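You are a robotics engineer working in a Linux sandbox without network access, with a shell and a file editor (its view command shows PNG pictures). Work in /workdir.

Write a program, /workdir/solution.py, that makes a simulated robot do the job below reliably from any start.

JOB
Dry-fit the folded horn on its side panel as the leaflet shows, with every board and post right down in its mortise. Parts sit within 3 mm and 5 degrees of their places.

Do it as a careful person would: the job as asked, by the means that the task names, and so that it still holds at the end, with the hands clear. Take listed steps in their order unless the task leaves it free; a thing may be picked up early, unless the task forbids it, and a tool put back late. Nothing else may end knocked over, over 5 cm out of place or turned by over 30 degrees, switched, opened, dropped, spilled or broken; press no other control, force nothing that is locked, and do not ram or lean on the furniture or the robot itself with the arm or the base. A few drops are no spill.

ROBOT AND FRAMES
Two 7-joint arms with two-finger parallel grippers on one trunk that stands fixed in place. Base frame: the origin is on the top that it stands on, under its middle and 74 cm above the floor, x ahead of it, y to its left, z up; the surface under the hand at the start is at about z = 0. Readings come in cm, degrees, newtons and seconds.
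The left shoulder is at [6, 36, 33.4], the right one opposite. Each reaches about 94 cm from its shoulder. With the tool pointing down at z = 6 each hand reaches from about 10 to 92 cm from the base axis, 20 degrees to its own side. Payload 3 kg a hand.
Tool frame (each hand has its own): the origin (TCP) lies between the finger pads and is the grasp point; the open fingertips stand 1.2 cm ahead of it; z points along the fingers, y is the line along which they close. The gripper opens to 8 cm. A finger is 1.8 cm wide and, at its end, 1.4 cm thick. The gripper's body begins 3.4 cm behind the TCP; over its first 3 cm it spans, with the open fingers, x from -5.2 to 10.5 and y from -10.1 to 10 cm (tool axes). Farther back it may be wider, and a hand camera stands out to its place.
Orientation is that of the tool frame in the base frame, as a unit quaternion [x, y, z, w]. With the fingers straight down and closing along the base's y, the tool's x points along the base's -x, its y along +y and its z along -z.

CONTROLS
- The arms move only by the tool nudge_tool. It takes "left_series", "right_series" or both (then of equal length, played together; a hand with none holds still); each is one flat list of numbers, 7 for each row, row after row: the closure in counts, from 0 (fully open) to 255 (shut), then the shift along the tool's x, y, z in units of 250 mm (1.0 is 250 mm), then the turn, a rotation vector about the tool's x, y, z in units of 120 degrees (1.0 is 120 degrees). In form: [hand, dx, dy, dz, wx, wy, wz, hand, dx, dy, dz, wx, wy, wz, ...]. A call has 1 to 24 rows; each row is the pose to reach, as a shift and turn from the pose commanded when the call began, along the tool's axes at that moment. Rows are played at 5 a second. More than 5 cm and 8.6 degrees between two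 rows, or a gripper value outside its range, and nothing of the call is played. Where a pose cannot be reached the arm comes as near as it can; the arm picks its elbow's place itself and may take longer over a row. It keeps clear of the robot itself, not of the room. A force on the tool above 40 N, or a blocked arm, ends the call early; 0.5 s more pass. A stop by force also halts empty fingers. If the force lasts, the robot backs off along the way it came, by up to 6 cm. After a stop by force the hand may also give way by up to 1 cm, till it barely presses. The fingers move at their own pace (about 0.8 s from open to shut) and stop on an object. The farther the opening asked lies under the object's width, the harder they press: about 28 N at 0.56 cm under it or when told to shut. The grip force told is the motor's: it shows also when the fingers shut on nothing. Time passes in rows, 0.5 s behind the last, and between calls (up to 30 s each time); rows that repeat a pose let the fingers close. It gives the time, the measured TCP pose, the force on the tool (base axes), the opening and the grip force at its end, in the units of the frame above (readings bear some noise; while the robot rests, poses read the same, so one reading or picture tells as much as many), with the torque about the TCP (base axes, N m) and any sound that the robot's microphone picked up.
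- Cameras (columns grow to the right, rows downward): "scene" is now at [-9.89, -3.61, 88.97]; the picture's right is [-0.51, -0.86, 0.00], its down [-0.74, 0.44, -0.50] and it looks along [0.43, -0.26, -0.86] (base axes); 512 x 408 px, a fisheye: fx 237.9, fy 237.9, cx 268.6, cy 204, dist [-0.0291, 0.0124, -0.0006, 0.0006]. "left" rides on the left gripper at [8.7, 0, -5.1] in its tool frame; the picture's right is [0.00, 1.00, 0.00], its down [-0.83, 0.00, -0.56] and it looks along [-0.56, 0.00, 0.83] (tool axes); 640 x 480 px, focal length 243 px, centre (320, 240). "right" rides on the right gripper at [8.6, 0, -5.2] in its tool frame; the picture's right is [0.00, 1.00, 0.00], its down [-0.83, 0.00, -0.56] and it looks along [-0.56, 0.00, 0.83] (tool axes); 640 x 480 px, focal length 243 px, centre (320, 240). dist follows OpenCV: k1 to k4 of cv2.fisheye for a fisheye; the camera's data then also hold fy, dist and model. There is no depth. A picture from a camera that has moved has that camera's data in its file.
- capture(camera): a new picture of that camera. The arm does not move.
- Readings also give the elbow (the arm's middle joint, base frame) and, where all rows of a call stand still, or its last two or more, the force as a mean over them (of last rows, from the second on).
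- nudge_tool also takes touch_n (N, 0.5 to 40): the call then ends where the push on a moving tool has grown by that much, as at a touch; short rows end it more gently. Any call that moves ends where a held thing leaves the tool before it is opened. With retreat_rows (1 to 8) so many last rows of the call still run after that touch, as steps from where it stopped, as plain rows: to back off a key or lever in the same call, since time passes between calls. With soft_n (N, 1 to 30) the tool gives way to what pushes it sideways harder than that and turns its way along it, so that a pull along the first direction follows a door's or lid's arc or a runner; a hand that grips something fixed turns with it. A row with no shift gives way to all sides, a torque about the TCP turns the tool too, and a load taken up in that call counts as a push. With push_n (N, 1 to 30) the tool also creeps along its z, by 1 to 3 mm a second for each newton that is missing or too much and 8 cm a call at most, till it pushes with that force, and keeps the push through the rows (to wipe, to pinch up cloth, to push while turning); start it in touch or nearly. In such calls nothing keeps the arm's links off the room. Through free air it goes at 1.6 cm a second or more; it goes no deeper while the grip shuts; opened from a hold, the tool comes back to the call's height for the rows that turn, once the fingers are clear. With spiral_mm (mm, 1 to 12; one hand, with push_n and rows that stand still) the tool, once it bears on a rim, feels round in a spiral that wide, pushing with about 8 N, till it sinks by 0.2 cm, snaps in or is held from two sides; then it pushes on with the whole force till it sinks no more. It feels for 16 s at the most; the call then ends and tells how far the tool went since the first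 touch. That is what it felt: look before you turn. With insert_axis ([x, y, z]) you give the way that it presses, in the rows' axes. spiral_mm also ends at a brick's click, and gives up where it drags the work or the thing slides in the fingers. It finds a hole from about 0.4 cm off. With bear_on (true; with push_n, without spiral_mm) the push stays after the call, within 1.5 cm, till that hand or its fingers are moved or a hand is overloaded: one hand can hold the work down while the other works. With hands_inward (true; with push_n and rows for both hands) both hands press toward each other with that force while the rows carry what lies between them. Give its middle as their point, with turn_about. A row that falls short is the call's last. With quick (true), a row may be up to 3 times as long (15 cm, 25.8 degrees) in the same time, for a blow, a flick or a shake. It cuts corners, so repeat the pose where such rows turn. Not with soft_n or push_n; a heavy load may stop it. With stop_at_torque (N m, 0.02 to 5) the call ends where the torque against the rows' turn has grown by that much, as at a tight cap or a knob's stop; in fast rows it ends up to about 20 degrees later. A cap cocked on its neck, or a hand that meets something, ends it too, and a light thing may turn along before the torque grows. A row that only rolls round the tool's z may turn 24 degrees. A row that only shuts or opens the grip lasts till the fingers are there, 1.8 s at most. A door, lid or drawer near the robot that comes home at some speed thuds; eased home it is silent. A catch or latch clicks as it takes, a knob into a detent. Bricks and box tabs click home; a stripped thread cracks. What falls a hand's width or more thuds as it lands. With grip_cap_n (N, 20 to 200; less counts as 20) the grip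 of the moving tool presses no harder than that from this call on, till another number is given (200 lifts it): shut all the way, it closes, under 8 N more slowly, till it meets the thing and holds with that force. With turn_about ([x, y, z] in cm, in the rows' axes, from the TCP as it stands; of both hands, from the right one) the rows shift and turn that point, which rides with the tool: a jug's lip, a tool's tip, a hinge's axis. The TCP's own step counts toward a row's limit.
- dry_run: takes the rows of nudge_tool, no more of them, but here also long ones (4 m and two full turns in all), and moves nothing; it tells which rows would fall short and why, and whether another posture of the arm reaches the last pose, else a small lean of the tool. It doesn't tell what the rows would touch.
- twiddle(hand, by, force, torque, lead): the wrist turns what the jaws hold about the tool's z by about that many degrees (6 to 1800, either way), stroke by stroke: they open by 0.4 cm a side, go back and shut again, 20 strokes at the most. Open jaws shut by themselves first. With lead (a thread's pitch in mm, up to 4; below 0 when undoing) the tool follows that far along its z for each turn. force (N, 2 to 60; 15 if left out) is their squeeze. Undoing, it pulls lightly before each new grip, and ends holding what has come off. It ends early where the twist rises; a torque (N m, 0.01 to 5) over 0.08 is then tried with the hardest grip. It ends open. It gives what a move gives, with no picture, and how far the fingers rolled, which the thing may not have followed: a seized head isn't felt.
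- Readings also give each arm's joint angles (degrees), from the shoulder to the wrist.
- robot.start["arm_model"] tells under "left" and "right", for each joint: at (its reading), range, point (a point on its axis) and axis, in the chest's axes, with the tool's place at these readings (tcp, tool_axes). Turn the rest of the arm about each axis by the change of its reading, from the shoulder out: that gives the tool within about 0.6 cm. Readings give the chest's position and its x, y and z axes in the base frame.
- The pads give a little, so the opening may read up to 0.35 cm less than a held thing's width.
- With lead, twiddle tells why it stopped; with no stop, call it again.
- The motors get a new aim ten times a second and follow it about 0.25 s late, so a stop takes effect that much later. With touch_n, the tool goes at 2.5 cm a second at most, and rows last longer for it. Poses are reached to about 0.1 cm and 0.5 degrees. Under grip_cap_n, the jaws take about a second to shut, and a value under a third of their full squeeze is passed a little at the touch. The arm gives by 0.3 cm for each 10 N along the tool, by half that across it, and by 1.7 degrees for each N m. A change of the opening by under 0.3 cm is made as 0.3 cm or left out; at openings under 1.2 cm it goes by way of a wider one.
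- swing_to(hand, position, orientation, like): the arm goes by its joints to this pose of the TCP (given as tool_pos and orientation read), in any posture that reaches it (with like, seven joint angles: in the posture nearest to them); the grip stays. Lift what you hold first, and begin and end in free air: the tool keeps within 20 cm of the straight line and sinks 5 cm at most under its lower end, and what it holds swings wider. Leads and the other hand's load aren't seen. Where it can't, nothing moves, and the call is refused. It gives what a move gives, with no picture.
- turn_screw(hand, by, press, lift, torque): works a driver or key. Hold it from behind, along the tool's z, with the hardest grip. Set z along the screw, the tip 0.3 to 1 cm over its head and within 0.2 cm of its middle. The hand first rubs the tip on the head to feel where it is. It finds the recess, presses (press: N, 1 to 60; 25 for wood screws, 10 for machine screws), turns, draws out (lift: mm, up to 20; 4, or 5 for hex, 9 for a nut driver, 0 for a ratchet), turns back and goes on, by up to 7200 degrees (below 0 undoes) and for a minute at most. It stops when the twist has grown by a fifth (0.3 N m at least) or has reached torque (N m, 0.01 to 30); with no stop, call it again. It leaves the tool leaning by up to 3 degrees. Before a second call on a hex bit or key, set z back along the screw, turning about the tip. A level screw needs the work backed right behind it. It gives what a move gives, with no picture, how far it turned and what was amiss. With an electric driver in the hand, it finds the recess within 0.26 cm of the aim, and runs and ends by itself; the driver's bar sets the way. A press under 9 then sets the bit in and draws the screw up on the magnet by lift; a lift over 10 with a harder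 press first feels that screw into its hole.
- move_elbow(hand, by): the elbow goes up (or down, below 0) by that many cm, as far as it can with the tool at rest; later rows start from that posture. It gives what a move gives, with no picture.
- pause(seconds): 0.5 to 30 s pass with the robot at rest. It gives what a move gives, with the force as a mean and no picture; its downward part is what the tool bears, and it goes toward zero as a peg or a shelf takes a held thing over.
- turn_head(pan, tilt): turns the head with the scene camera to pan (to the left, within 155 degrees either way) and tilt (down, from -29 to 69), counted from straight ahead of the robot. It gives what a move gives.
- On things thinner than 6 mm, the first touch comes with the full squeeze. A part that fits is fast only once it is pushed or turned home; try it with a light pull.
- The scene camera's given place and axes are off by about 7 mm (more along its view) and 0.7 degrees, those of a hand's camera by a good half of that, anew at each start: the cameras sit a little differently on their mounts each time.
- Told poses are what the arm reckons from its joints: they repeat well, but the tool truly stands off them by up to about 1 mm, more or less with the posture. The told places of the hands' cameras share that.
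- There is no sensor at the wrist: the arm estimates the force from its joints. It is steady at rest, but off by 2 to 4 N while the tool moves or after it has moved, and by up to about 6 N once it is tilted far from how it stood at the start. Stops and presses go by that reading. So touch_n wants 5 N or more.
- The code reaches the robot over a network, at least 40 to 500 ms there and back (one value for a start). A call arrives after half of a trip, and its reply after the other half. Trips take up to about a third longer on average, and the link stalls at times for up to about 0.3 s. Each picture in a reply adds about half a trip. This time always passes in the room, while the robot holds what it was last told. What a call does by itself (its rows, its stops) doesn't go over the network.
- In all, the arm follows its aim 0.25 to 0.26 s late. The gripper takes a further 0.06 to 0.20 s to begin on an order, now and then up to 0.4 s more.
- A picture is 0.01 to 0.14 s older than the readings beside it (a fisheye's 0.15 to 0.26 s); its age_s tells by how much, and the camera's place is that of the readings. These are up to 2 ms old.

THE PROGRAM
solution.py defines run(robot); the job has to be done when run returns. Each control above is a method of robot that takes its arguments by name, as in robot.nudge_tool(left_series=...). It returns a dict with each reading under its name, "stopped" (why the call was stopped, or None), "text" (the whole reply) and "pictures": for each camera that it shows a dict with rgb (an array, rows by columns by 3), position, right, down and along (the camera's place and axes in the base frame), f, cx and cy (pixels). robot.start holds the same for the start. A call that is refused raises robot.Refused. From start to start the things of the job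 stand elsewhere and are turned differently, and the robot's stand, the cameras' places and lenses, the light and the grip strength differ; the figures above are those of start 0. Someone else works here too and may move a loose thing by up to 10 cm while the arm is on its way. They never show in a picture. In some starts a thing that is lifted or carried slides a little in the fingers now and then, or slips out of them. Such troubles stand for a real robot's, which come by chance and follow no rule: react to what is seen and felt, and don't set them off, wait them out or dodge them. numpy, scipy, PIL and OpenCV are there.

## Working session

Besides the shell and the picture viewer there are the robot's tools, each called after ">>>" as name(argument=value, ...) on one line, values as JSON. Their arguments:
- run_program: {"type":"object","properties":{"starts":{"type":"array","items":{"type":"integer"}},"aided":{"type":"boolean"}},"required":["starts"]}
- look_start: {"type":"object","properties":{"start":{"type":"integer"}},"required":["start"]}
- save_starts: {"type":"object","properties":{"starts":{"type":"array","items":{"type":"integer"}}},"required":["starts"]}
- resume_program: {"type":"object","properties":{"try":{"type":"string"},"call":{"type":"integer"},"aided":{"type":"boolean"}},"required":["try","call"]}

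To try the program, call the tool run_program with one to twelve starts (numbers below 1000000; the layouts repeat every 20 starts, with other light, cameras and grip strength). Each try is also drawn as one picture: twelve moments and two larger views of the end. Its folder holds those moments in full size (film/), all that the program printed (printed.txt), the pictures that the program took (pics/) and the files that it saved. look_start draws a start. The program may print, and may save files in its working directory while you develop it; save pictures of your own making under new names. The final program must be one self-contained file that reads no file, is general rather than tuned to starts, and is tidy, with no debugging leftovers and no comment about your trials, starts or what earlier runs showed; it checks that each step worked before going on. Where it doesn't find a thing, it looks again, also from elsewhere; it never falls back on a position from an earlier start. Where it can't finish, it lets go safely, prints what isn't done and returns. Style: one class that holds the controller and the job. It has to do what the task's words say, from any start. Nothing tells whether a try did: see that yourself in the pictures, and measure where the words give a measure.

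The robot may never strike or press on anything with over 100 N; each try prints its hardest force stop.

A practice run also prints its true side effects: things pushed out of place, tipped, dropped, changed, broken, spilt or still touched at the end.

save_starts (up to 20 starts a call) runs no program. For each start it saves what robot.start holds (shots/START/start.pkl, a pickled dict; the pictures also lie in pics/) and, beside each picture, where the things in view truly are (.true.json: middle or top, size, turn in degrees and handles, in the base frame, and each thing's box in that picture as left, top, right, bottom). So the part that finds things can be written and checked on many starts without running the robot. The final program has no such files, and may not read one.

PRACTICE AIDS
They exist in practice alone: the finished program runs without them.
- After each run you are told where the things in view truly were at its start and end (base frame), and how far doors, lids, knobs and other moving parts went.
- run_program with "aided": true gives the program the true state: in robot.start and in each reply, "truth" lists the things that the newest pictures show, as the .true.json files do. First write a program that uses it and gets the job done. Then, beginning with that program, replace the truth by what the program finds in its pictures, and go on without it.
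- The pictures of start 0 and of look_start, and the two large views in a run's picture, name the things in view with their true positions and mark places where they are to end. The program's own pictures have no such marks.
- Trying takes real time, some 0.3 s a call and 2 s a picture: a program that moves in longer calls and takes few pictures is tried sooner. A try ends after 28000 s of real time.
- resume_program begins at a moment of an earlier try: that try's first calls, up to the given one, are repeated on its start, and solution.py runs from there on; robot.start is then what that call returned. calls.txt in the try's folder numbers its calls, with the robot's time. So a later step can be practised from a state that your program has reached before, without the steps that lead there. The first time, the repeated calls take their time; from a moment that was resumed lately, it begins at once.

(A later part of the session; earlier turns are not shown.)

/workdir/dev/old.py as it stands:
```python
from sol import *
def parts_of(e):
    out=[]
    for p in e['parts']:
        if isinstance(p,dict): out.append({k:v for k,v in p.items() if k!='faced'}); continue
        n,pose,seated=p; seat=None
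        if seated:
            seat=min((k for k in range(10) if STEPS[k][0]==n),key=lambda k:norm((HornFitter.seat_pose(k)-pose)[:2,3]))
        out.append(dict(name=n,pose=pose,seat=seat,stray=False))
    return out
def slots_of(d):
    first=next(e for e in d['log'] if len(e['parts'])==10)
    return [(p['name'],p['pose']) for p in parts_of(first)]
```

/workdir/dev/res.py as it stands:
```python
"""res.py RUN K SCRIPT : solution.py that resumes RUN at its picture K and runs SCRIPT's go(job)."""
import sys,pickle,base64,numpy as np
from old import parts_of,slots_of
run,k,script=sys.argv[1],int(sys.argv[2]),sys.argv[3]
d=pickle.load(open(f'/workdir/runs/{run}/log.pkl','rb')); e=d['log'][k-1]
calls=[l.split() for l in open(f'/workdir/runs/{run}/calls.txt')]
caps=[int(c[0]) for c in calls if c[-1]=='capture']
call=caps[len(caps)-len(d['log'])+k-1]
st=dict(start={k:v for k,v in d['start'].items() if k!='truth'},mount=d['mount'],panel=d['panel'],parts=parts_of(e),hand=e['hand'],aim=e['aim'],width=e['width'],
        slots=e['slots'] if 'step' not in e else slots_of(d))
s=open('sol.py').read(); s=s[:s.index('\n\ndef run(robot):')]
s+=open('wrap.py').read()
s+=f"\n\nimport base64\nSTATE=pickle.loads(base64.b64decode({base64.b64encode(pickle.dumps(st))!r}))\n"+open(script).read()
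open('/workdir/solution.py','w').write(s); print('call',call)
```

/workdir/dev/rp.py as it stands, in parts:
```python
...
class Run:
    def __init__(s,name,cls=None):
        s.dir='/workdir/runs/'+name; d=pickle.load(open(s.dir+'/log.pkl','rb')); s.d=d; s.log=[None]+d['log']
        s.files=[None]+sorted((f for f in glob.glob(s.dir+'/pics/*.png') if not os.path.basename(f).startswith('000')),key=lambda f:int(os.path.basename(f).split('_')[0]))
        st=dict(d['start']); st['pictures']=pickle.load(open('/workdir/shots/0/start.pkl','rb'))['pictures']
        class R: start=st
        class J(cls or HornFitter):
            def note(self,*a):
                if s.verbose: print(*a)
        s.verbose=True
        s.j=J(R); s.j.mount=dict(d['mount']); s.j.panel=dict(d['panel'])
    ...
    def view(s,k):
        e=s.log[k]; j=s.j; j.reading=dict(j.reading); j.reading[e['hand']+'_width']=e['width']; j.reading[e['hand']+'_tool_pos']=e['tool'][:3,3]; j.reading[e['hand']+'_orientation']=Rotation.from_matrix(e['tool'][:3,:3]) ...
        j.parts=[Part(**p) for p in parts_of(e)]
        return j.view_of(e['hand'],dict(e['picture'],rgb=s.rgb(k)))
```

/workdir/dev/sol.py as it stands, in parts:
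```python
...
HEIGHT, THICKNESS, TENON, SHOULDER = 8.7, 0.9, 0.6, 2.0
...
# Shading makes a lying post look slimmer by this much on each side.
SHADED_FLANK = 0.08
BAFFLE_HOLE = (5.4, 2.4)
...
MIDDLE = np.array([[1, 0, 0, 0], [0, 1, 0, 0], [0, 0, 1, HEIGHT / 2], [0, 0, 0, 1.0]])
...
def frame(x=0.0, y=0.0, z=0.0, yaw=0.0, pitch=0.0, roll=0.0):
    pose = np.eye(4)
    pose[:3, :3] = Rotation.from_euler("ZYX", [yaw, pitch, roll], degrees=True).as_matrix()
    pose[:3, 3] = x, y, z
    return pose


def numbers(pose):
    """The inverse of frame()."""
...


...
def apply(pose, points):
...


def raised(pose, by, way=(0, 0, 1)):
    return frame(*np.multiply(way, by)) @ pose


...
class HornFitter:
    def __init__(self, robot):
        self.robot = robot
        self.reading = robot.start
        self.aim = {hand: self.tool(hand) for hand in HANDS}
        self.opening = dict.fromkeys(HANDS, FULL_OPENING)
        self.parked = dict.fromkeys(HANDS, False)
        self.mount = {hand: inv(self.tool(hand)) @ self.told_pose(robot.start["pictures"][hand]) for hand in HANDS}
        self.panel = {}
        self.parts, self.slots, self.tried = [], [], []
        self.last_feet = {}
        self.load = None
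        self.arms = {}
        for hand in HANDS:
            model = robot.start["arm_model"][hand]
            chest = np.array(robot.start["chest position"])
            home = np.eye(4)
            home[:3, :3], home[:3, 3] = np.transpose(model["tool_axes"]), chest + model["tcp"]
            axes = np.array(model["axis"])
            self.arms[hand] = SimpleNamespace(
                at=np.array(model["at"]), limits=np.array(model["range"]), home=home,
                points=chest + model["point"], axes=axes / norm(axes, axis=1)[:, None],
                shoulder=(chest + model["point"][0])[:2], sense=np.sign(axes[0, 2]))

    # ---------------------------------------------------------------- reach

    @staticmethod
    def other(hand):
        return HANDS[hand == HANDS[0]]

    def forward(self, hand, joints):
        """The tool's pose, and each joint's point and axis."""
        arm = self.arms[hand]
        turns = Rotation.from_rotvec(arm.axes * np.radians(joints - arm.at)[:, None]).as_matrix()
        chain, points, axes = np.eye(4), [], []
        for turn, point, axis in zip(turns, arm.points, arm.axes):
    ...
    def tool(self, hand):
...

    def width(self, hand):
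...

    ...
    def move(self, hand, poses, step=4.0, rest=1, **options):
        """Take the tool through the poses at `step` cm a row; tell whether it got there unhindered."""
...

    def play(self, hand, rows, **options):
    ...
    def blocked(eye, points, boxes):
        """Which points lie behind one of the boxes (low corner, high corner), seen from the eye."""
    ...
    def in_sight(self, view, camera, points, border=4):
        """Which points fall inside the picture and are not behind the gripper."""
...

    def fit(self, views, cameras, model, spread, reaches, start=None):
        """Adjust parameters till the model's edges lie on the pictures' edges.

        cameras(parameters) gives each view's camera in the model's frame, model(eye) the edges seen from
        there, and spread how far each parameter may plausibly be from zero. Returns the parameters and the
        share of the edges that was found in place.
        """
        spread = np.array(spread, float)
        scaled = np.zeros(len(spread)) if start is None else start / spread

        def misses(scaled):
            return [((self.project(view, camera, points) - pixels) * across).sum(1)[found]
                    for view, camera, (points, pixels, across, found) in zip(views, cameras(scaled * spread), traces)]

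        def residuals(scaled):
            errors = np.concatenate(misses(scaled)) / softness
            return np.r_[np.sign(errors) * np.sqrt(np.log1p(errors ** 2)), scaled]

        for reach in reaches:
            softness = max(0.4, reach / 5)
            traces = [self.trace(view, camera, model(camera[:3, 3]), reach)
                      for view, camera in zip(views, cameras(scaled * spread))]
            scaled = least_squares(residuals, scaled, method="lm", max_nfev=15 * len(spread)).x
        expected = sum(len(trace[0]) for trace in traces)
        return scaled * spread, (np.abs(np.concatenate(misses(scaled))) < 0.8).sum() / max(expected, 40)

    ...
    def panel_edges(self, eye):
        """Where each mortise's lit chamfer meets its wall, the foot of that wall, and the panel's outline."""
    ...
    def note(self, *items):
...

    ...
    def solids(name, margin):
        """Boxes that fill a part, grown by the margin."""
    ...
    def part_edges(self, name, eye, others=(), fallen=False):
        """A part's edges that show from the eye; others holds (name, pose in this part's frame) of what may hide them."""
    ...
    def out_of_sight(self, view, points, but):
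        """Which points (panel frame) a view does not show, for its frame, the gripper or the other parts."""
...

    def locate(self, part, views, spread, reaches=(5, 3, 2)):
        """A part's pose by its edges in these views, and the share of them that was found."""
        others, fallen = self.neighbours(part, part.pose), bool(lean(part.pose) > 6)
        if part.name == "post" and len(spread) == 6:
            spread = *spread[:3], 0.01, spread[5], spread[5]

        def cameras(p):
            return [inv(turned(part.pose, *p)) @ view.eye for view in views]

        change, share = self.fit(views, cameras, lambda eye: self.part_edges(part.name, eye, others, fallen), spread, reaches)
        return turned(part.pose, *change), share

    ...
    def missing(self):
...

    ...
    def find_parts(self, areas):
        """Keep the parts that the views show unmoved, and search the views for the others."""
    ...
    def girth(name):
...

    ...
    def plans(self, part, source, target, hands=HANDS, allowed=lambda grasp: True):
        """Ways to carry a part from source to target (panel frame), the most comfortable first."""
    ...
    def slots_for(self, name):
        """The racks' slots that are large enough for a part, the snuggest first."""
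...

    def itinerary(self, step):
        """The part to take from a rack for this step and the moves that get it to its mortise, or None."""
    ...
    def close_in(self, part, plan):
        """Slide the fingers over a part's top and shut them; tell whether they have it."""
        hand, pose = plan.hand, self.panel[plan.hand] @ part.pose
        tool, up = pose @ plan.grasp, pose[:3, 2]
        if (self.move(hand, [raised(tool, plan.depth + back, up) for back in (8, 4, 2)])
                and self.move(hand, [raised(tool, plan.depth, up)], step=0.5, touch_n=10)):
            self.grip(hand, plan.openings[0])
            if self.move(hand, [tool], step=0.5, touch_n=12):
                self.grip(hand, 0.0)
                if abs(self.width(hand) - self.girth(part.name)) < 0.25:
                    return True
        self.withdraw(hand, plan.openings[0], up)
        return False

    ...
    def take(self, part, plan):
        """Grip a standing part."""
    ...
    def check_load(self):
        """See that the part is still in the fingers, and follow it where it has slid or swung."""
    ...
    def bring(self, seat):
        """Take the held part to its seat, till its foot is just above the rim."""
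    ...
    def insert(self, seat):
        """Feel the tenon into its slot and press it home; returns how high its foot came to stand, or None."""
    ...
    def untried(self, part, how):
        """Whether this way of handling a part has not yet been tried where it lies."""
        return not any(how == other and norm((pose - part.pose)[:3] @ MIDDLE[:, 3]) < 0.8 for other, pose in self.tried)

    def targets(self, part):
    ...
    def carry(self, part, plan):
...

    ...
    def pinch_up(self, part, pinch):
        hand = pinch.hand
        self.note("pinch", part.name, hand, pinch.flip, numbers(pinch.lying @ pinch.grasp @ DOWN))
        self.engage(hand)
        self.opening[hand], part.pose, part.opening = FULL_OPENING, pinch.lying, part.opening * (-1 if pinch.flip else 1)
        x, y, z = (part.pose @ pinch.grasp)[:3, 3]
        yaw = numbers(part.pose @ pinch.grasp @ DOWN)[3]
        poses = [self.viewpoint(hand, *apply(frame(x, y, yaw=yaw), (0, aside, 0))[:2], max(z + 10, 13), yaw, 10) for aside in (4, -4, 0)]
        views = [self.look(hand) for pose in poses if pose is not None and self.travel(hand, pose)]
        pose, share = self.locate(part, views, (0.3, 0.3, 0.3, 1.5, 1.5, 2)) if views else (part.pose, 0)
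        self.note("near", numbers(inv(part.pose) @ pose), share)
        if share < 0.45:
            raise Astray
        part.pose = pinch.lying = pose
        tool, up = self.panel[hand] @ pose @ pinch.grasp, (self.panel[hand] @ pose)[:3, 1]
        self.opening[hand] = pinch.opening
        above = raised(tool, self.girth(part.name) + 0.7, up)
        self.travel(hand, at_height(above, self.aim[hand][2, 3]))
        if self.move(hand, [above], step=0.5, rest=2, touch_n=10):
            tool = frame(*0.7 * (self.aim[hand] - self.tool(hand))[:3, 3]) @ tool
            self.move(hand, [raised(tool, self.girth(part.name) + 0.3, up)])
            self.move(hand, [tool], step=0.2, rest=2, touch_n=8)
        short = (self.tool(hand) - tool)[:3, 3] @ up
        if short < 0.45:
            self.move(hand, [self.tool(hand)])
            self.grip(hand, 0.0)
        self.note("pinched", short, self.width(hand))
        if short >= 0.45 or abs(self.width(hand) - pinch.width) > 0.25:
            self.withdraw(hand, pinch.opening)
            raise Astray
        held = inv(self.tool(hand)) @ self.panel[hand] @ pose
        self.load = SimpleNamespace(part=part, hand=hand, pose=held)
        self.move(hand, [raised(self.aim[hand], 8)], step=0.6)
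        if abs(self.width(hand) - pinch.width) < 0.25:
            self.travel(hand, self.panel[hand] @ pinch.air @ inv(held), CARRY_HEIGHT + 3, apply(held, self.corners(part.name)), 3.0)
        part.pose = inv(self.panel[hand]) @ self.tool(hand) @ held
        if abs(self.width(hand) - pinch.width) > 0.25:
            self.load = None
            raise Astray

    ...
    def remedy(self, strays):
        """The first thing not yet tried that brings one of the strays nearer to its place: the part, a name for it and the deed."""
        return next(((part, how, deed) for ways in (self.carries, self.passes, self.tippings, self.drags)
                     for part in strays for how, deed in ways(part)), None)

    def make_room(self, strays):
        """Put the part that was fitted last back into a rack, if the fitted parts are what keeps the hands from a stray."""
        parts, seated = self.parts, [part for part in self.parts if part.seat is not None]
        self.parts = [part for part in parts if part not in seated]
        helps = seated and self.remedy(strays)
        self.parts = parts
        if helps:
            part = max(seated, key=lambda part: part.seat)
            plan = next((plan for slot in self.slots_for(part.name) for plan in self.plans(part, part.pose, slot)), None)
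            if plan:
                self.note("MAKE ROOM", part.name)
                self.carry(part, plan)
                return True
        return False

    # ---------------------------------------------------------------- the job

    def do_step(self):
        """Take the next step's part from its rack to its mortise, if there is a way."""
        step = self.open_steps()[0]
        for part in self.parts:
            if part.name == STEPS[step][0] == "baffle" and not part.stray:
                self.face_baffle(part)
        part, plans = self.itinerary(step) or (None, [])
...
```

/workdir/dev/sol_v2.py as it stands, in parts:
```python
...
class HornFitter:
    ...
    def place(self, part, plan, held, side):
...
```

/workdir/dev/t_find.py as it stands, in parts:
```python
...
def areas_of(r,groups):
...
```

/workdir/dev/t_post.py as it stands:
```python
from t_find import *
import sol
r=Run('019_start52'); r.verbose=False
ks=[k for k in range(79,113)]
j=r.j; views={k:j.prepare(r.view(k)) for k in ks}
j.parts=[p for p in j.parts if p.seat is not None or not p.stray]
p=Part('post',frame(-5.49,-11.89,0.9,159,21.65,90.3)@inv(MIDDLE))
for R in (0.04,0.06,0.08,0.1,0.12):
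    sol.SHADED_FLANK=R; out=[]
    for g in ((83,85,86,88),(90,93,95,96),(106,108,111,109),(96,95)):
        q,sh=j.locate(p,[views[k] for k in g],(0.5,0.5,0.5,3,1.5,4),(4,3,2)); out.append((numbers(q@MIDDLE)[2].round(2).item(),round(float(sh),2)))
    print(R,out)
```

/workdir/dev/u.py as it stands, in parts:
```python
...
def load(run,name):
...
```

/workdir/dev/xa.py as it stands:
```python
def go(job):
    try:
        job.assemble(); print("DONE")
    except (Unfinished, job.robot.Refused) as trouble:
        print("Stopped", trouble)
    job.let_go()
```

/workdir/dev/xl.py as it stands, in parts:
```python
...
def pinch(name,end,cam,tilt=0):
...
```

```bash
cd /workdir/dev; python3 - <<'E'
s=open('sol.py').read()
s=s.replace("def fit(self, views, cameras, model, spread, reaches, start=None):","def fit(self, views, cameras, model, spread, reaches, start=None, slack=0.8):")
s=s.replace("share of the edges that was found in place.\n","share of the edges that was found within `slack` pixels of its place.\n")
s=s.replace("(np.abs(np.concatenate(misses(scaled))) < 0.8).sum()","(np.abs(np.concatenate(misses(scaled))) < slack).sum()")
s=s.replace("""        change, share = self.fit(views, cameras, lambda eye: self.part_edges(part.name, eye, others, fallen), spread, reaches)
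""","""        change, share = self.fit(views, cameras, lambda eye: self.part_edges(part.name, eye, others, fallen), spread, reaches,
                                 slack=1.6 if fallen and part.name == "post" else 0.8)
""")
s=s.replace("SHADED_FLANK = 0.08","SHADED_FLANK = 0.09")
open('sol.py','w').write(s)
E
python3 t_post.py; cat > t_f3.py <<'E'
from t_find import *
r=Run('019_start52'); r.verbose=False
for G in ([(79,80,81,82),(83,84,85,86),(87,88,89)],[(90,91,92,93),(94,95,96,97),(98,99,100,101)]):
    A=areas_of(r,G); j=r.j; lines=[]; j.note=lambda *a: lines.append(a)
    j.parts=[p for p in j.parts if not p.stray]
    t=time.time(); j.find_parts(A); print([(a[1],a[2].round(1),round(a[3],2)) for a in lines if a[0]=='found'],dict(j.missing()),time.time()-t)
    t=time.time(); rem=j.remedy([p for p in j.parts if p.stray]); print(rem and rem[1],time.time()-t)
E
python3 t_f3.py
```

```text
0.04 [(0.85, 0.65), (0.76, 0.67), (0.82, 0.7), (0.72, 0.75)]
0.06 [(0.85, 0.66), (0.81, 0.72), (0.84, 0.73), (0.83, 0.79)]
0.08 [(0.89, 0.67), (0.84, 0.74), (0.9, 0.77), (0.89, 0.78)]
0.1 [(0.97, 0.71), (0.85, 0.72), (0.92, 0.75), (0.89, 0.79)]
0.12 [(0.94, 0.74), (0.84, 0.73), (0.92, 0.77), (0.89, 0.78)]
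[('post', array([  -5.5,  -11.9,    0.9, -111.3,   89.9,    0. ]), np.float64(0.73))] {} 9.345532894134521
('pinch', 'right', np.float64(-2.0), np.float64(-5.0), np.float64(-0.0), np.float64(-1.0)) 0.13984012603759766
[('post', array([  -5.5,  -11.8,    0.9, -110.1,   89.6, -178.5]), np.float64(0.72))] {} 10.26079535484314
('pinch', 'right', np.float64(-2.0), np.float64(-5.0), np.float64(-0.0), np.float64(-1.0)) 0.13843464851379395
```

```bash
cd /workdir/dev; python3 res.py 019_start52 89 xa.py && python3 -c "import sys; sys.path.insert(0,'..'); import solution; print('ok')"
```

```text
call 312
ok
```

>>> resume_program(try="019_start52", call=312, aided=true)

```text
start 52: the program ran to its end; ended at 5166 s after 2764 calls; force stops 0; side effects: none; picture: runs/020_start52/film.png
truly, at the start (base frame, cm): spine board middle [39.0, 11.4, 5.0], turned 0.0 degrees; long divider middle [39.0, 4.2, 5.0], turned 0.0 degrees; medium divider middle [39.0, -48.2, 5.0], turned 0.0 degrees; short divider middle [34.0, -44.6, 5.0], turned 0.0 degrees; deflector board middle [34.0, 0.6, 5.0], turned 0.0 degrees; baffle board middle [39.0, -51.8, 5.0], turned 0.0 degrees; end board middle [39.0, 7.8, 5.0], turned 0.0 degrees; end board middle [39.0, -55.4, 5.0], turned 0.0 degrees; beech brace post middle [46.0, 0.6, 5.0], turned 90.0 degrees; beech brace post middle [46.0, -44.6, 5.0], turned 90.0 degrees; leaflet middle [64.9, -19.4, 13.3], turned -90.0 degrees; ceramic resistor middle [47.5, 26.0, 1.5], turned -90.0 degrees; mortised side panel middle [39.0, -22.0, 0.8], turned -90.0 degrees; ceramic resistor middle [41.8, 26.0, 1.5], turned -90.0 degrees; terminal plug middle [36.1, 26.0, 1.7], turned -90.0 degrees; red capacitor middle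 [47.6, 34.0, 2.5], turned -90.0 degrees
truly, at the end (base frame, cm): spine board middle [48.8, -22.0, 5.3], turned 90.0 degrees; long divider middle [37.9, -16.1, 5.3], turned 0.0 degrees; medium divider middle [41.3, -19.9, 5.3], turned 5.0 degrees; short divider middle [35.5, -25.6, 5.3], turned 5.0 degrees; deflector board middle [45.1, -32.1, 5.3], turned 45.0 degrees; baffle board middle [29.2, -17.7, 5.3], turned -90.0 degrees; end board middle [39.0, -8.2, 5.3], turned 0.0 degrees; end board middle [39.0, -35.8, 5.3], turned 0.0 degrees; beech brace post middle [42.5, -12.1, 5.3], turned 32.0 degrees; beech brace post middle [33.5, -31.0, 5.3], turned -102.0 degrees; crossover board middle [39.0, 57.0, 2.7], turned -90.0 degrees; leaflet middle [63.8, 57.0, 13.3], turned -90.0 degrees; large copper coil middle [47.0, 79.0, 1.3], turned 90.0 degrees
DONE
```

```bash
cd /workdir/dev; grep -c . ../runs/020_start52/notes.txt; grep "REMEDY\|ASTRAY\|plan \|pinch\|near\|in air\|STOP\|MAKE" ../runs/020_start52/notes.txt | grep -v "STOP.*insert" | sed 's/np.float64//g' | cut -c1-150 | head -60
```

```text
1323
[559s #11] REMEDY post ('pinch', 'right', (-2.0), (-5.0), (-0.0), (-1.0))
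[559s #11] pinch post right 180 [ -6.27 -14.54   1.72  64.68 -11.61  20.44]
[583s #14] near [-0.11  0.72 -0.15 -0.    0.44  3.31] 0.68
[597s #14] pinched 0.02 1.53
[604s #14] ASTRAY
[640s #25] MAKE ROOM post
[663s #27] plan post left (300, 0, 0, 0, 2.7)
[747s #44] plan post right (60, 0, 0, 0, 2.7)
[771s #48] MAKE ROOM post
[784s #50] plan post right (60, 0, 0, 0, 2.7)
[869s #67] plan post left (300, 0, 0, 0, 2.7)
[892s #71] MAKE ROOM post
[905s #73] plan post left (300, 0, 0, 0, 2.7)
[989s #90] plan post right (60, 0, 0, 0, 2.7)
[1013s #94] MAKE ROOM post
[1026s #96] plan post right (60, 0, 0, 0, 2.7)
[1107s #113] plan post left (300, 0, 0, 0, 2.7)
[1130s #117] MAKE ROOM post
[1142s #119] plan post left (300, 0, 0, 0, 2.7)
[1224s #136] plan post right (60, 0, 0, 0, 2.7)
[1276s #145] ASTRAY
[1315s #156] REMEDY post ('pinch', 'left', (2.0), (6.0), (0.0), (1.0))
[1315s #156] pinch post left 180 [   6.02   17.05    2.22 -105.63   -7.84  -20.16]
[1332s #159] near [ 0.05 -0.34 -0.11  0.   -0.66 -2.9 ] 0.69
[1347s #159] pinched 0.1 1.64
[1360s #161] in air [-0.39 -0.18  0.17  0.    0.26 -0.91] 0.77
[1383s #162] plan post right (120, 0, 0, 0, 2.7)
[1460s #179] MAKE ROOM post
[1484s #181] plan post left (300, 0, 0, 0, 2.7)
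[1567s #198] plan post right (60, 0, 0, 0, 2.7)
[1611s #206] ASTRAY
[1650s #217] MAKE ROOM deflector
[1680s #219] plan deflector right (180, 0, (0.0), 0, 2.7)
[1746s #234] MAKE ROOM short divider
[1778s #236] plan short divider right (180, 0, (-2.0), 0, 2.7)
[1837s #251] REMEDY post ('pinch', 'left', (-2.0), (-3.0), (0.0), (1.0))
[1837s #251] pinch post left 0 [  -4.78   -9.58    1.3  -112.99    0.25    0.  ]
[1857s #254] near [-0.03  0.38 -0.19  0.   -0.79  0.95] 0.68
[1871s #254] pinched 0.21 1.65
[1886s #256] in air [-0.05 -0.47  0.6   0.02  0.46 -0.81] 0.77
[1908s #257] plan post right (90, 0, 0, 0, 2.3)
[2021s #276] plan short divider right (180, 180, (-2.0), 0, 2.7)
[2060s #282] plan deflector right (180, 180, (0.0), 0, 2.7)
[2100s #288] plan post right (60, 0, 0, 0, 2.7)
[2123s #292] MAKE ROOM post
[2134s #294] plan post right (60, 0, 0, 0, 2.7)
[2220s #311] plan post left (300, 0, 0, 0, 2.7)
[2244s #315] MAKE ROOM post
[2255s #317] plan post left (300, 0, 0, 0, 2.7)
[2340s #334] plan post right (60, 0, 0, 0, 2.7)
[2364s #338] MAKE ROOM post
[2375s #340] plan post right (60, 0, 0, 0, 2.7)
[2458s #357] plan post left (300, 0, 0, 0, 2.7)
[2481s #361] MAKE ROOM post
[2492s #363] plan post left (300, 0, 0, 0, 2.7)
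[2577s #380] plan post right (60, 0, 0, 0, 2.7)
[2602s #384] MAKE ROOM post
[2613s #386] plan post right (60, 0, 0, 0, 2.7)
[2700s #403] plan post left (300, 0, 0, 0, 2.7)
[2724s #407] MAKE ROOM post
```

```bash
cd /workdir/dev; python3 - <<'E'
s=open('sol.py').read()
def rep(a,b,n=1):
    global s
    assert s.count(a)==n,(a,s.count(a))
    s=s.replace(a,b)
a=s.index("    def make_room(self, strays):"); b=s.index("    # ---------------------------------------------------------------- the job")
s=s[:a]+'''    def make_room(self, strays):
        """Put the parts that were fitted last back into the racks, if they are what keeps the hands from a stray."""
        seated = sorted((part for part in self.parts if part.seat is not None), key=lambda part: -part.seat)
        places, moves, helps = [(part.pose, part.seat) for part in seated], [], False
        for part in seated:
            plan = next((plan for slot in self.slots_for(part.name) for plan in self.plans(part, part.pose, slot)), None)
            if helps or not plan:
                break
            moves.append((part, plan))
            part.pose, part.seat = plan.seat, None
            helps = bool(self.remedy(strays))
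        for part, place in zip(seated, places):
            part.pose, part.seat = place
        for part, plan in moves if helps else ():
            self.note("MAKE ROOM", part.name)
            self.carry(part, plan)
        return helps

'''+s[b:]
rep('''        """Whether this way of handling a part has not yet been tried where it lies."""
        return not any(how == other and norm((pose - part.pose)[:3] @ MIDDLE[:, 3]) < 0.8 for other, pose in self.tried)
''','''        """Whether this way of handling a part has not yet been tried often enough where it lies."""
        return sum(how == other and norm((pose - part.pose)[:3] @ MIDDLE[:, 3]) < 0.8 for other, pose in self.tried) < self.patience
''')
rep('''        """The first thing not yet tried that brings one of the strays nearer to its place: the part, a name for it and the deed."""
        return next(((part, how, deed) for ways in (self.carries, self.passes, self.tippings, self.drags)
                     for part in strays for how, deed in ways(part)), None)
''','''        """The least tried thing that brings one of the strays nearer to its place: the part, a name for it and the deed."""
        for self.patience, ways, part in itertools.product((1, 2), (self.carries, self.passes, self.tippings, self.drags), strays):
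            for how, deed in ways(part):
                return part, how, deed
        return None
''')
rep("        self.last_feet = {}\n","        self.last_feet, self.patience = {}, 1\n")
rep('''        pose, share = self.locate(part, views, (0.3, 0.3, 0.3, 1.5, 1.5, 2)) if views else (part.pose, 0)
''','''        spread = (0.3, 0.01, 0.3, 0, 0, 1) if part.name == "post" else (0.3, 0.3, 0.3, 1.5, 1.5, 2)
        pose, share = self.locate(part, views, spread) if views else (part.pose, 0)
''')
rep('''            self.move(hand, [tool], step=0.2, rest=2, touch_n=8)
        short =''','''            self.move(hand, [raised(tool, -0.35, up)], step=0.2, rest=2, touch_n=8)
        short =''')
rep("if short >= 0.45 or abs(self.width(hand) - pinch.width) > 0.25:","if short >= 0.45 or not self.holds(hand, pinch.width):")
rep("        if abs(self.width(hand) - pinch.width) < 0.25:\n","        if self.holds(hand, pinch.width):\n")
rep("        if abs(self.width(hand) - pinch.width) > 0.25:\n","        if not self.holds(hand, pinch.width):\n")
rep("if abs(self.width(hand) - self.girth(part.name)) < 0.25:","if self.holds(hand, self.girth(part.name)):")
rep('''    @staticmethod
    def rows(start''','''    def holds(self, hand, width):
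        return -0.35 < self.width(hand) - width < 0.25

    @staticmethod
    def rows(start''')
open('sol.py','w').write(s)
E
grep "ASTRAY" -B4 ../runs/020_start52/notes.txt | grep -v truth | cut -c1-170 | tail -32; grep -c "plan " ../runs/020_start52/notes.txt;  grep "insert " ../runs/020_start52/notes.txt | grep -v STOP | awk '{print $4,$5}' | sort | uniq -c
```

```text
[559s #11] REMEDY post ('pinch', 'right', (-2.0), (-5.0), (-0.0), (-1.0))
[559s #11] pinch post right 180 [ -6.27 -14.54   1.72  64.68 -11.61  20.44]
[583s #14] near [-0.11  0.72 -0.15 -0.    0.44  3.31] 0.68
[597s #14] pinched 0.02 1.53
[604s #14] ASTRAY
--
[1262s #142] insert 0.1 0.18 [ 0.25  0.39  0.2   0.16 -0.24  0.27] [-1.5, 4.4, 20.5]
[1272s #143] inspect post right [-0.14  0.46  0.02  0.    0.    0.  ] 0.37
[1274s #144] inspect post right [ 0.22 -0.13  0.    0.    0.    0.  ] 0.15
[1276s #145] inspect post right [-0.26 -0.19 -0.03 -0.    0.    0.  ] 0.33
[1276s #145] ASTRAY
--
[1597s #203] insert -0.2 0 [ 0.01  0.21  0.2  -0.16 -0.26  0.02] [-1.3, 3.9, 20.8]
[1608s #204] inspect post right [ 0.25  0.22 -0.01 -0.    0.    0.  ] 0.33
[1610s #205] inspect post right [ 0.09 -0.03 -0.02  0.    0.    0.  ] 0.2
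[1611s #206] inspect post right [-0.32 -0.36 -0.01  0.    0.    0.  ] 0.29
[1611s #206] ASTRAY
--
[4594s #760] insert 0.1 0.18 [ 0.36  0.46  0.17  0.1  -0.34  0.33] [-1.4, 4.2, 21.6]
[4602s #761] inspect post right [-0.22  0.35 -0.   -0.    0.    0.  ] 0.4
[4604s #762] inspect post right [-0.09  0.09 -0.   -0.    0.    0.  ] 0.21
[4606s #763] inspect post right [-0.16 -0.11  0.02  0.    0.    0.  ] 0.33
[4606s #763] ASTRAY
65
      9 -0.2 0
     65 0 0
      2 0.1 0.18
      9 0.2 0
```

```bash
cd /workdir/dev; awk -v a=134 -v b=143 '{match($0,/#[0-9]+/); k=substr($0,RSTART+1,RLENGTH-1)+0; if (k>=a && k<=b) print}' ../runs/020_start52/notes.txt | grep -v "carry\|tuck\|STOP" | tr -s ' '| cut -c1-130; echo; awk -v a=196 -v b=204 '{match($0,/#[0-9]+/); k=substr($0,RSTART+1,RLENGTH-1)+0; if (k>=a && k<=b) print}' ../runs/020_start52/notes.txt | grep -v "carry\|tuck\|STOP" | tr -s ' '| cut -c1-130
```

```text
[1201s #134] check end board [ 0.01 -0.01 0.12 -0.03] 0.87
[1201s #134] check deflector [-0.05 0.03 0.05 0.12] 0.77
[1201s #134] check long divider [-0.01 0. 0.09 -0.1 ] 0.81
[1201s #134] check end board [ 0.03 -0.01 0.02 -0.03] 0.78
[1201s #134] check spine [0.04 0.03 0.09 0.1 ] 0.85
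[1201s #134] check baffle [ 0.02 -0.01 0.06 -0.04] 0.7
[1201s #134] check short divider [ 0.01 -0.01 0.07 0.14] 0.82
[1201s #134] check medium divider [-0.01 -0. 0.07 0.24] 0.84
[1201s #134] check post [ 0. -0.02 0.13 0. ] 0.76
[1201s #134] check post [-0.05 0.33 0.13 -0. ] 0.75
[1201s #134] found post [ -5.74 -11.8 0.91 67.64 89.74 0.7 ] 0.76
[1214s #135] inspect post right [-0.19 0.02 0.06 0. 0. 0. ] 0.88
[1224s #136] in hand [ 0. -0.03 0.05 -0.09 0.31] 0.5
[1224s #136] plan post right (60, 0, 0, 0, 2.7)
[1229s #137] truth [-0.03 -0.03 0.02] 0
[1229s #137] in hand [ 0.01 -0.03 -0.01 -0.02 0.54] 0.66
[1232s #138] truth [-0. -0.06 -0.01] 0
[1232s #138] in hand [ 0.03 -0.03 -0. -0. -0.05] 0.68
[1238s #139] truth [-0.05 -0.08 0.05] 2
[1238s #139] in hand [ 0.04 -0.03 0.05 -0.01 1.57] 0.56
[1238s #139] insert 0 0 [ 0.06 0.18 0.39 0.06 0.2 -0.11] [1.1, 1.2, 2.7]
[1246s #140] truth [-0.01 -0.19 0.04] 5
[1246s #140] in hand [ 0.04 -0.01 0.08 0. -1.07] 0.44
[1246s #140] insert 0.2 0 [ 0.33 0.17 0.5 0.16 0.08 -0.31] [1.2, 2.2, 3.4]
[1254s #141] truth [-0.08 -0.24 0.09] 6
[1254s #141] in hand [ 0.05 -0.01 -0.02 -0. 0.26] 0.23
[1254s #141] insert -0.2 0 [-0.08 0.16 0.45 0.16 -0.14 0.21] [0.4, 1.5, 4.4]
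[1262s #142] truth [-0.1 -0.26 0.18] 8
[1262s #142] in hand [ 0.05 -0.02 -0.16 0. -0.64] 0.29
[1262s #142] moved post [ 0. 0. -0.16 -0. 0. 0. ]
[1262s #142] insert 0.1 0.18 [ 0.25 0.39 0.2 0.16 -0.24 0.27] [-1.5, 4.4, 20.5]
[1272s #143] inspect post right [-0.14 0.46 0.02 0. 0. 0. ] 0.37

[1544s #196] check end board [-0.01 -0.02 0.12 0.05] 0.86
[1544s #196] check deflector [-0.01 -0.03 0.18 0.3 ] 0.74
[1544s #196] check long divider [-0.01 0.01 0.02 0.04] 0.74
[1544s #196] check end board [ 0.03 0. -0.01 0.06] 0.8
[1544s #196] check spine [ 0.03 0.05 0.1 -0.08] 0.7
[1544s #196] check baffle [-0. -0.01 0.04 -0.08] 0.76
[1544s #196] check short divider [-0.02 0.01 0.1 0.08] 0.73
[1544s #196] check medium divider [0. 0.04 0.13 0.25] 0.75
[1544s #196] check post [ 0.06 -0.02 0.12 -0. ] 0.81
[1544s #196] check post [-0.03 -0.01 -0.01 0. ] 0.7
[1544s #196] found post [ -5.73 -11.87 0.93 -113.43 89.79 -0.3 ] 0.73
[1558s #197] inspect post right [-0.18 -0.01 0.06 0. 0. 0. ] 0.79
[1567s #198] in hand [-0. 0.01 0.08 -0.03 0.12] 0.46
[1567s #198] plan post right (60, 0, 0, 0, 2.7)
[1572s #199] truth [0.09 0.01 0.02] 180
[1572s #199] in hand [ 0.02 -0.02 -0.01 -0.02 0.66] 0.67
[1575s #200] truth [ 0.06 -0.01 0. ] 180
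[1575s #200] in hand [ 0.03 -0.03 -0.02 -0.01 0.92] 0.6
[1581s #201] truth [0.01 0.02 0.12] 179
[1581s #201] in hand [ 0.1 -0.03 0.06 -0. -2.43] 0.49
[1581s #201] insert 0 0 [ 0.03 0.09 0.32 -0. -0.2 0.11] [1.3, 0.8, 2.2]
[1589s #202] truth [ 0. -0.03 0.2 ] 177
[1589s #202] in hand [ 0.06 -0.04 0.09 0. -1.4 ] 0.57
[1589s #202] insert 0.2 0 [0.21 0.16 0.34 0.26 0.17 0.3 ] [-0.8, 2.5, 2.5]
[1597s #203] truth [-0.06 -0.11 0.18] 175
[1597s #203] in hand [ 0.06 -0.03 -0.16 -0. -0.11] 0.33
[1597s #203] moved post [ 0. -0. -0.16 -0. 0. -0. ]
[1597s #203] insert -0.2 0 [ 0.01 0.21 0.2 -0.16 -0.26 0.02] [-1.3, 3.9, 20.8]
[1608s #204] inspect post right [ 0.25 0.22 -0.01 -0. 0. 0. ] 0.33
```

```bash
cd /workdir/dev; cat > stats.py <<'E'
import sys,glob,re,collections
C=collections.defaultdict(list)
for pat in sys.argv[1:]:
  for f in sorted(glob.glob(f'/workdir/runs/{pat}*/notes.txt')):
    cur=None
    for l in open(f):
        m=re.search(r'\] plan (.*?) (left|right) ',l)
        if m: cur=[f.split('/')[3],m.group(2),[]]; C[m.group(1)].append(cur)
        m=re.search(r'\] insert (\S+) (\S+) ',l)
        if m and cur: cur[2].append((m.group(1),m.group(2)))
for n,v in C.items():
    print(n,len(v),[(c[0].replace('_start','/'),c[1][0],len(c[2]),*c[2][-1]) for c in v if len(c[2])>1])
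E
python3 stats.py 010 011 012 016 019
```

```text
spine 25 [('012/40', 'l', 2, '-0.2', '0')]
long divider 23 []
medium divider 21 []
short divider 21 [('012/41', 'r', 3, '-0.2', '0')]
deflector 22 [('019/53', 'l', 2, '0.2', '0')]
post 42 [('011/24', 'l', 9, '-0.6', '0'), ('011/27', 'l', 12, '-0.2', '0'), ('012/41', 'l', 6, '0', '0.3'), ('012/46', 'r', 3, '-0.2', '0'), ('012/46', 'l', 6, '0', '0.3'), ('019/52', 'r', 7, '-0.4', '0')]
baffle 33 [('012/48', 'l', 2, '0.2', '0')]
end board 30 []
```

```bash
cd /workdir/dev; cat > t_hover.py <<'E'
import sys,re
from rp import *
def sight(j,view,hand,seat,held,name,spread=(0.15,0.15,0.03,0.1),radius=99):
    def model(eye):
        E=j.panel_edges(eye); P=E[:,:3]
        hid=j.out_of_sight(view,P+(0,0,0.1),part)|j.blocked(apply(inv(held),eye),apply(inv(held),P),j.solids(name,0.3))
        return E[~hid&(norm(P[:,:2]-seat,axis=1)<radius)]
    part=None
    c=frame(*seat)
    n=j.in_sight(view,view.eye,model(view.eye[:3,3])[:,:3]).sum()
    p,sh=j.fit([view],lambda p:[inv(c@frame(*p)@inv(c))@view.eye],model,spread,(3,2))
    return p,sh,n
if __name__=='__main__':
  for run in sys.argv[2:]:
    r=Run(run); j=r.j
    L=open(r.dir+'/notes.txt').read().split('\n'); jobs=[]
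    for l in L:
        m=re.search(r'#(\d+)\] plan (.*?) (left|right) (.*)',l)
        if m: jobs.append([int(m.group(1)),m.group(2),m.group(3),[]])
        m=re.search(r'\] insert (\S+) (\S+) ',l)
        if m: jobs[-1][3].append((m.group(1),m.group(2)))
    for k,name,hand,tr in jobs[:int(os.environ.get('N',99))]:
        if not re.search(sys.argv[1],name) or not tr: continue
        out=[]
        for q in (k+1,k+2):
            e=r.log[q]; v=r.view(q); held=inv(j.panel[hand])@v.tool@e['load'][1]
            if abs(held[1,3])>15: break
            j.parts=[p for p in j.parts if p.seat is not None]
            p,sh,n=sight(j,v,hand,held[:2,3],held,name); out.append(f"{p[:2].round(2)} {sh:.2f} n{n}")
        if out: print(run[4:],k,name[:5],hand[0],held[:2,3].round(),out,len(tr),tr[-1] if len(tr)>1 else '')
E
N=16 python3 t_hover.py post 020_start52;  python3 t_hover.py post 019_start52 016_start40 016_start43 016_start48 019_start50 019_start51 019_start53
```

```text
start52 44 post r [ 4. 10.] ['[0. 0.] 0.00 n105', '[0. 0.] 0.00 n0'] 1 
start52 67 post l [ 3. 10.] ['[ 0.04 -0.13] 0.02 n171', '[-0.1  -0.06] 0.16 n183'] 1 
start52 90 post r [ 3. 10.] ['[0. 0.] 0.00 n107', '[0. 0.] 0.00 n0'] 1 
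start52 113 post l [ 4. 10.] ['[0.08 0.  ] 0.01 n159', '[-0.12 -0.05] 0.16 n183'] 1 
start52 136 post r [ 4. 10.] ['[0. 0.] 0.00 n105', '[0. 0.] 0.00 n0'] 4 ('0.1', '0.18')
start52 162 post r [ 3. 10.] ['[-0.13 -0.15] 0.22 n114', '[0. 0.] 0.00 n11'] 3 ('-0.2', '0')
start52 198 post r [ 3. 10.] ['[0. 0.] 0.00 n105', '[0. 0.] 0.00 n0'] 3 ('-0.2', '0')
start52 55 post r [ 3. 10.] ['[-0.08  0.02] 0.82 n102', '[0. 0.] 0.00 n0'] 7 ('-0.4', '0')
start40 54 post r [ 4. 10.] ['[-0.04  0.02] 0.88 n112', '[-0.05  0.  ] 0.05 n3'] 1 
start40 60 post l [-5. -9.] ['[0.04 0.03] 0.86 n107', '[0.07 0.03] 0.93 n68'] 1 
start43 65 post l [ 4. 10.] ['[ 0.12 -0.05] 0.78 n171', '[ 0.11 -0.08] 0.81 n183'] 1 
start43 71 post r [-6. -9.] ['[ 0.02 -0.  ] 0.81 n205', '[0.01 0.03] 0.84 n216'] 1 
start48 54 post r [ 3. 10.] ['[-0.05  0.06] 0.74 n105', '[0. 0.] 0.00 n0'] 1 
start48 60 post l [-6. -9.] ['[0.03 0.01] 0.90 n103', '[ 0.01 -0.02] 0.94 n65'] 1 
start50 91 post l [ 4. 10.] ['[ 0.01 -0.01] 0.78 n159', '[0.04 0.01] 0.87 n183'] 1 
start50 97 post r [-6. -9.] ['[-0.06 -0.02] 0.85 n206', '[-0.05 -0.03] 0.84 n219'] 1 
start53 55 post r [ 3. 10.] ['[-0.16  0.02] 0.73 n114', '[ 0.04 -0.  ] 0.03 n2'] 1 
start53 61 post l [-6. -9.] ['[ 0.05 -0.08] 0.90 n105', '[ 0.05 -0.07] 0.94 n64'] 1 
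```

```bash
cd /workdir/dev; python3 - <<'E'
s=open('rp.py').read()
s=s.replace("        st=dict(d['start']);","        s.files=[None]+s.files[len(s.files)-len(d['log']):]\n        st=dict(d['start']);")
open('rp.py','w').write(s)
E
N=60 python3 t_hover.py post 020_start52 | cut -c1-110 | head -28;  python3 t_hover.py post 012_start41 012_start46 012_start4{2,3,4,5,7,9} 011_start2{4,7} 2>&1 | tail -22
```

```text
start52 44 post r [ 4. 10.] ['[0.   0.06] 0.75 n105', '[0. 0.] 0.00 n0'] 1 
start52 67 post l [ 3. 10.] ['[0.05 0.01] 0.80 n171', '[0.07 0.01] 0.76 n183'] 1 
start52 90 post r [ 3. 10.] ['[-0.11 -0.01] 0.80 n107', '[0. 0.] 0.00 n0'] 1 
start52 113 post l [ 4. 10.] ['[0.04 0.01] 0.84 n159', '[0.04 0.03] 0.70 n183'] 1 
start52 136 post r [ 4. 10.] ['[-0.15  0.  ] 0.79 n105', '[0. 0.] 0.00 n0'] 4 ('0.1', '0.18')
start52 162 post r [ 3. 10.] ['[-0.07 -0.06] 0.83 n114', '[-0.1  -0.08] 0.25 n11'] 3 ('-0.2', '0')
start52 198 post r [ 3. 10.] ['[-0.14 -0.  ] 0.83 n105', '[0. 0.] 0.00 n0'] 3 ('-0.2', '0')
start52 288 post r [ 3. 10.] ['[-0.08  0.01] 0.77 n114', '[0. 0.] 0.00 n0'] 1 
start52 311 post l [ 4. 10.] ['[ 0.06 -0.  ] 0.76 n171', '[ 0.09 -0.01] 0.66 n183'] 1 
start52 334 post r [ 4. 10.] ['[-0.1  -0.01] 0.83 n108', '[0. 0.] 0.00 n0'] 1 
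start52 357 post l [ 3. 10.] ['[ 0.07 -0.06] 0.71 n159', '[ 0.08 -0.03] 0.69 n184'] 1 
start52 380 post r [ 4. 10.] ['[-0.08 -0.03] 0.79 n109', '[0. 0.] 0.00 n0'] 1 
start52 403 post l [ 3. 10.] ['[ 0.06 -0.04] 0.71 n171', '[ 0.13 -0.03] 0.72 n183'] 1 
start52 426 post r [ 4. 10.] ['[-0.08 -0.01] 0.88 n107', '[0. 0.] 0.00 n0'] 1 
start52 449 post l [ 4. 10.] ['[ 0.11 -0.02] 0.75 n159', '[ 0.11 -0.  ] 0.66 n183'] 1 
start52 472 post r [ 3. 10.] ['[-0.06  0.  ] 0.80 n106', '[0. 0.] 0.00 n0'] 1 
start52 497 post l [ 3. 10.] ['[ 0.06 -0.05] 0.73 n171', '[ 0.09 -0.  ] 0.65 n183'] 1 
start52 520 post r [ 4. 10.] ['[-0.09  0.03] 0.82 n101', '[0. 0.] 0.00 n0'] 1 
start52 543 post l [ 4. 10.] ['[ 0.07 -0.03] 0.71 n159', '[0.09 0.01] 0.67 n184'] 1 
start52 566 post r [ 4. 10.] ['[-0.12  0.05] 0.85 n103', '[0. 0.] 0.00 n0'] 1 
start52 591 post l [ 4. 10.] ['[ 0.07 -0.02] 0.75 n159', '[ 0.1  -0.01] 0.67 n185'] 1 
start52 614 post r [ 3. 10.] ['[-0.08  0.03] 0.77 n108', '[0. 0.] 0.00 n0'] 1 
start52 637 post l [ 3. 10.] ['[ 0.03 -0.  ] 0.74 n171', '[0.05 0.01] 0.64 n183'] 1 
start52 660 post r [ 3. 10.] ['[-0.11  0.05] 0.85 n104', '[0. 0.] 0.00 n0'] 1 
start52 685 post l [ 4. 10.] ['[ 0.03 -0.01] 0.70 n159', '[0.08 0.01] 0.67 n183'] 1 
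start52 708 post r [ 4. 10.] ['[-0.11  0.02] 0.73 n107', '[0. 0.] 0.00 n0'] 1 
start52 731 post l [ 4. 10.] ['[ 0.06 -0.03] 0.70 n171', '[0.12 0.01] 0.66 n183'] 1 
start52 754 post r [ 4. 10.] ['[-0.07  0.02] 0.80 n102', '[0. 0.] 0.00 n0'] 4 ('0.1', '0.18')
Traceback (most recent call last):
  File "/workdir/dev/t_hover.py", line 26, in <module>
    e=r.log[q]; v=r.view(q); held=inv(j.panel[hand])@v.tool@e['load'][1]
                                                            ~~~~~~~~~^^^
TypeError: 'NoneType' object is not subscriptable
```

```bash
cd /workdir/dev; python3 - <<'E'
import re
L=open('/workdir/runs/020_start52/notes.txt').read().split('\n')
for i,l in enumerate(L):
    if 'plan post right (60' in l:
        blk=[]
        for m in L[i+1:]:
            if 'inspect' in m: break
            blk.append(m)
        ins=[m for m in blk if '] insert' in m]
        if 'MAKE ROOM' in ''.join(L[i-5:i]): continue
        f=lambda s: re.sub(r'\s+',' ',s.split('] ',1)[1])
        tr=[f(m) for m in blk if 'truth' in m]
        print(len(ins),f(L[i-2])[19:40],f(L[i-1])[8:],'|',tr[1][6:],'|',f(ins[0])[11:28],f(ins[0]).split('] [')[1])
E
```

```text
1 [-0.23 0.15 0.05 0. 0 [-0.03 -0.02 0.06 -0.09 0.29] 0.66 |  [-0. -0.03 0.04] 0 | [ 0.02 0.16 -0.11 0.6, 1.9, 2.7]
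1 [-0.24 0.1 0.05 0. 0. [-0.03 -0. 0.08 -0.07 0.46] 0.78 |  [-0.01 -0.01 0.02] 0 | [-0.02 0.07 -0.07 -2.8, 1.7, 11.9]
4 [-0.19 0.02 0.06 0. 0 [ 0. -0.03 0.05 -0.09 0.31] 0.5 |  [-0. -0.06 -0.01] 0 | [ 0.06 0.18 0.39  1.1, 1.2, 2.7]
3 [-0.18 -0.01 0.06 0.  [-0. 0.01 0.08 -0.03 0.12] 0.46 |  [ 0.06 -0.01 0. ] 180 | [ 0.03 0.09 0.32  1.3, 0.8, 2.2]
1 [-0.22 0.13 0.05 0. 0 [ 0.02 -0. 0.04 -0.04 0.54] 0.75 |  [ 0.04 -0.04 0.03] 0 | [ 0.08 0.06 -0.06 0.0, 1.5, 4.8]
1 [-0.25 0.05 0.06 -0.  [-0. -0.02 0.07 -0.12 0.41] 0.68 |  [-0.04 -0.02 0.07] 0 | [ 0.07 0.17 -0.14 0.3, 1.1, 3.1]
1 [-0.21 0.02 0.06 0. 0 [ 0.02 -0.08 0.09 -0.05 0.15] 0.48 |  [ 0.01 -0.01 0.07] 0 | [ 0.01 -0.01 -0.0 -3.0, -0.6, 13.1]
1 [-0.27 0.15 0.05 0. 0 [ 0. -0.06 0.08 0.12 0.56] 0.79 |  [ 0. -0.02 0. ] 0 | [-0.04 0.04 -0.16 -0.4, 1.1, 2.9]
1 [-0.14 0.09 0.05 0. 0 [-0.02 0.06 0.09 -0.03 0.42] 0.74 |  [-0.06 -0.01 0.04] 0 | [-0.02 0.03 -0.03 -2.7, -0.5, 12.3]
1 [-0.25 0.07 0.04 0. 0 [-0.01 0.02 0.06 -0.1 0.38] 0.82 |  [ 0.01 -0.06 -0.01] 0 | [ 0.02 0.07 -0. - -4.3, -1.1, 15.4]
1 [-0.25 0.09 0.06 0. 0 [-0.05 0.03 0.05 0.03 0.32] 0.79 |  [ 0.02 -0.08 -0.05] 0 | [ 0.02 0.05 -0.01 -4.9, -0.6, 18.0]
1 [-0.24 0.05 0.08 0. 0 [-0.03 0.12 0.14 0.02 0.08] 0.45 |  [-0.04 -0.04 0.1 ] 0 | [-0. 0.07 -0.06 0 -1.5, 0.5, 9.7]
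1 [-0.21 0.02 0.05 0. 0 [ 0.01 0.06 0.07 -0.07 0.51] 0.74 |  [-0.02 -0.01 0.03] 0 | [-0.05 0.02 0. -0 -5.0, 0.8, 14.6]
1 [-0.17 0.1 0.07 0. 0. [-0.02 -0.05 0.09 -0.14 0.45] 0.62 |  [ 0.05 -0.08 0.03] 0 | [ 0.01 0.05 -0.04 -7.0, 2.0, 13.4]
4 [-0.22 0.01 0.05 0. 0 [ 0. 0. 0.04 -0.15 0.44] 0.72 |  [ 0.04 -0.04 -0.03] 0 | [ 0.09 0.16 0.39  -2.1, 2.7, 3.6]
3 0.78 0.08 -2.21 -7.29 [-0.03 0.03 -0.04 0.45 1.26] 0.31 |  [ 0.24 0.5 -0.18] 178 | [ 0.02 0.07 0.74  -1.2, 1.9, 3.9]
```

```bash
cd /workdir/dev; grep -n "#5[2-4]\]" ../runs/016_start40/notes.txt | cut -c1-140; cat > xs.py <<'E'
def go(job):
    part=[p for p in job.parts if p.name=='post' and p.seat is None]
    part,plans=job.itinerary(5); plan=plans[0]
    job.take(part,plan); job.bring(plan.seat); hand=plan.hand; seat=job.panel[hand]@plan.seat
    for off in ((0,0),(0.25,0),(-0.25,0),(0,0.3),(0.3,-0.25),(-0.3,0.25),(0.35,0)):
        tool=seat@inv(job.load.felt)@frame(*off)
        job.move(hand,[raised(tool,TENON+0.3)],step=0.3,rest=2)
        job.move(hand,[raised(tool,TENON+0.1)],step=0.3,rest=2)
        t=job.reading['t']
        job.play(hand,[job.aim[hand]]*3,push_n=14,spiral_mm=5)
        txt=[l for l in job.reading['text'].split('\n') if 'spiral' in l or 'sank' in l or 'felt' in l]
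        print(off,round(job.reading['t']-t,1),numbers(inv(seat)@job.tool(hand)@job.load.felt)[:3],job.reading['stopped'],txt[:1] if not job.reading['stopped'] else '')
        job.aim[hand]=job.tool(hand)
        job.move(hand,[raised(job.tool(hand),3.6)],step=0.5)
        job.check_load(); print('   ',job.lines[-2][12:60],job.lines[-1][12:70])
E
python3 res.py 016_start40 52 xs.py
```

```text
128:[313s #52] inspect deflector right [-0.07  0.02  0.04  0.04  0.    0.  ] 0.8
129:[316s #53] inspect post right [-0.06  0.07  0.03  0.    0.    0.  ] 0.84
130:[324s #54] in hand [-0.03 -0.01  0.01  0.    0.66] 0.77
131:[324s #54] plan post right (60, 0, 0, 0, 2.7)
132:[330s #54] carry 14 rows 3.5 s
call 180
```

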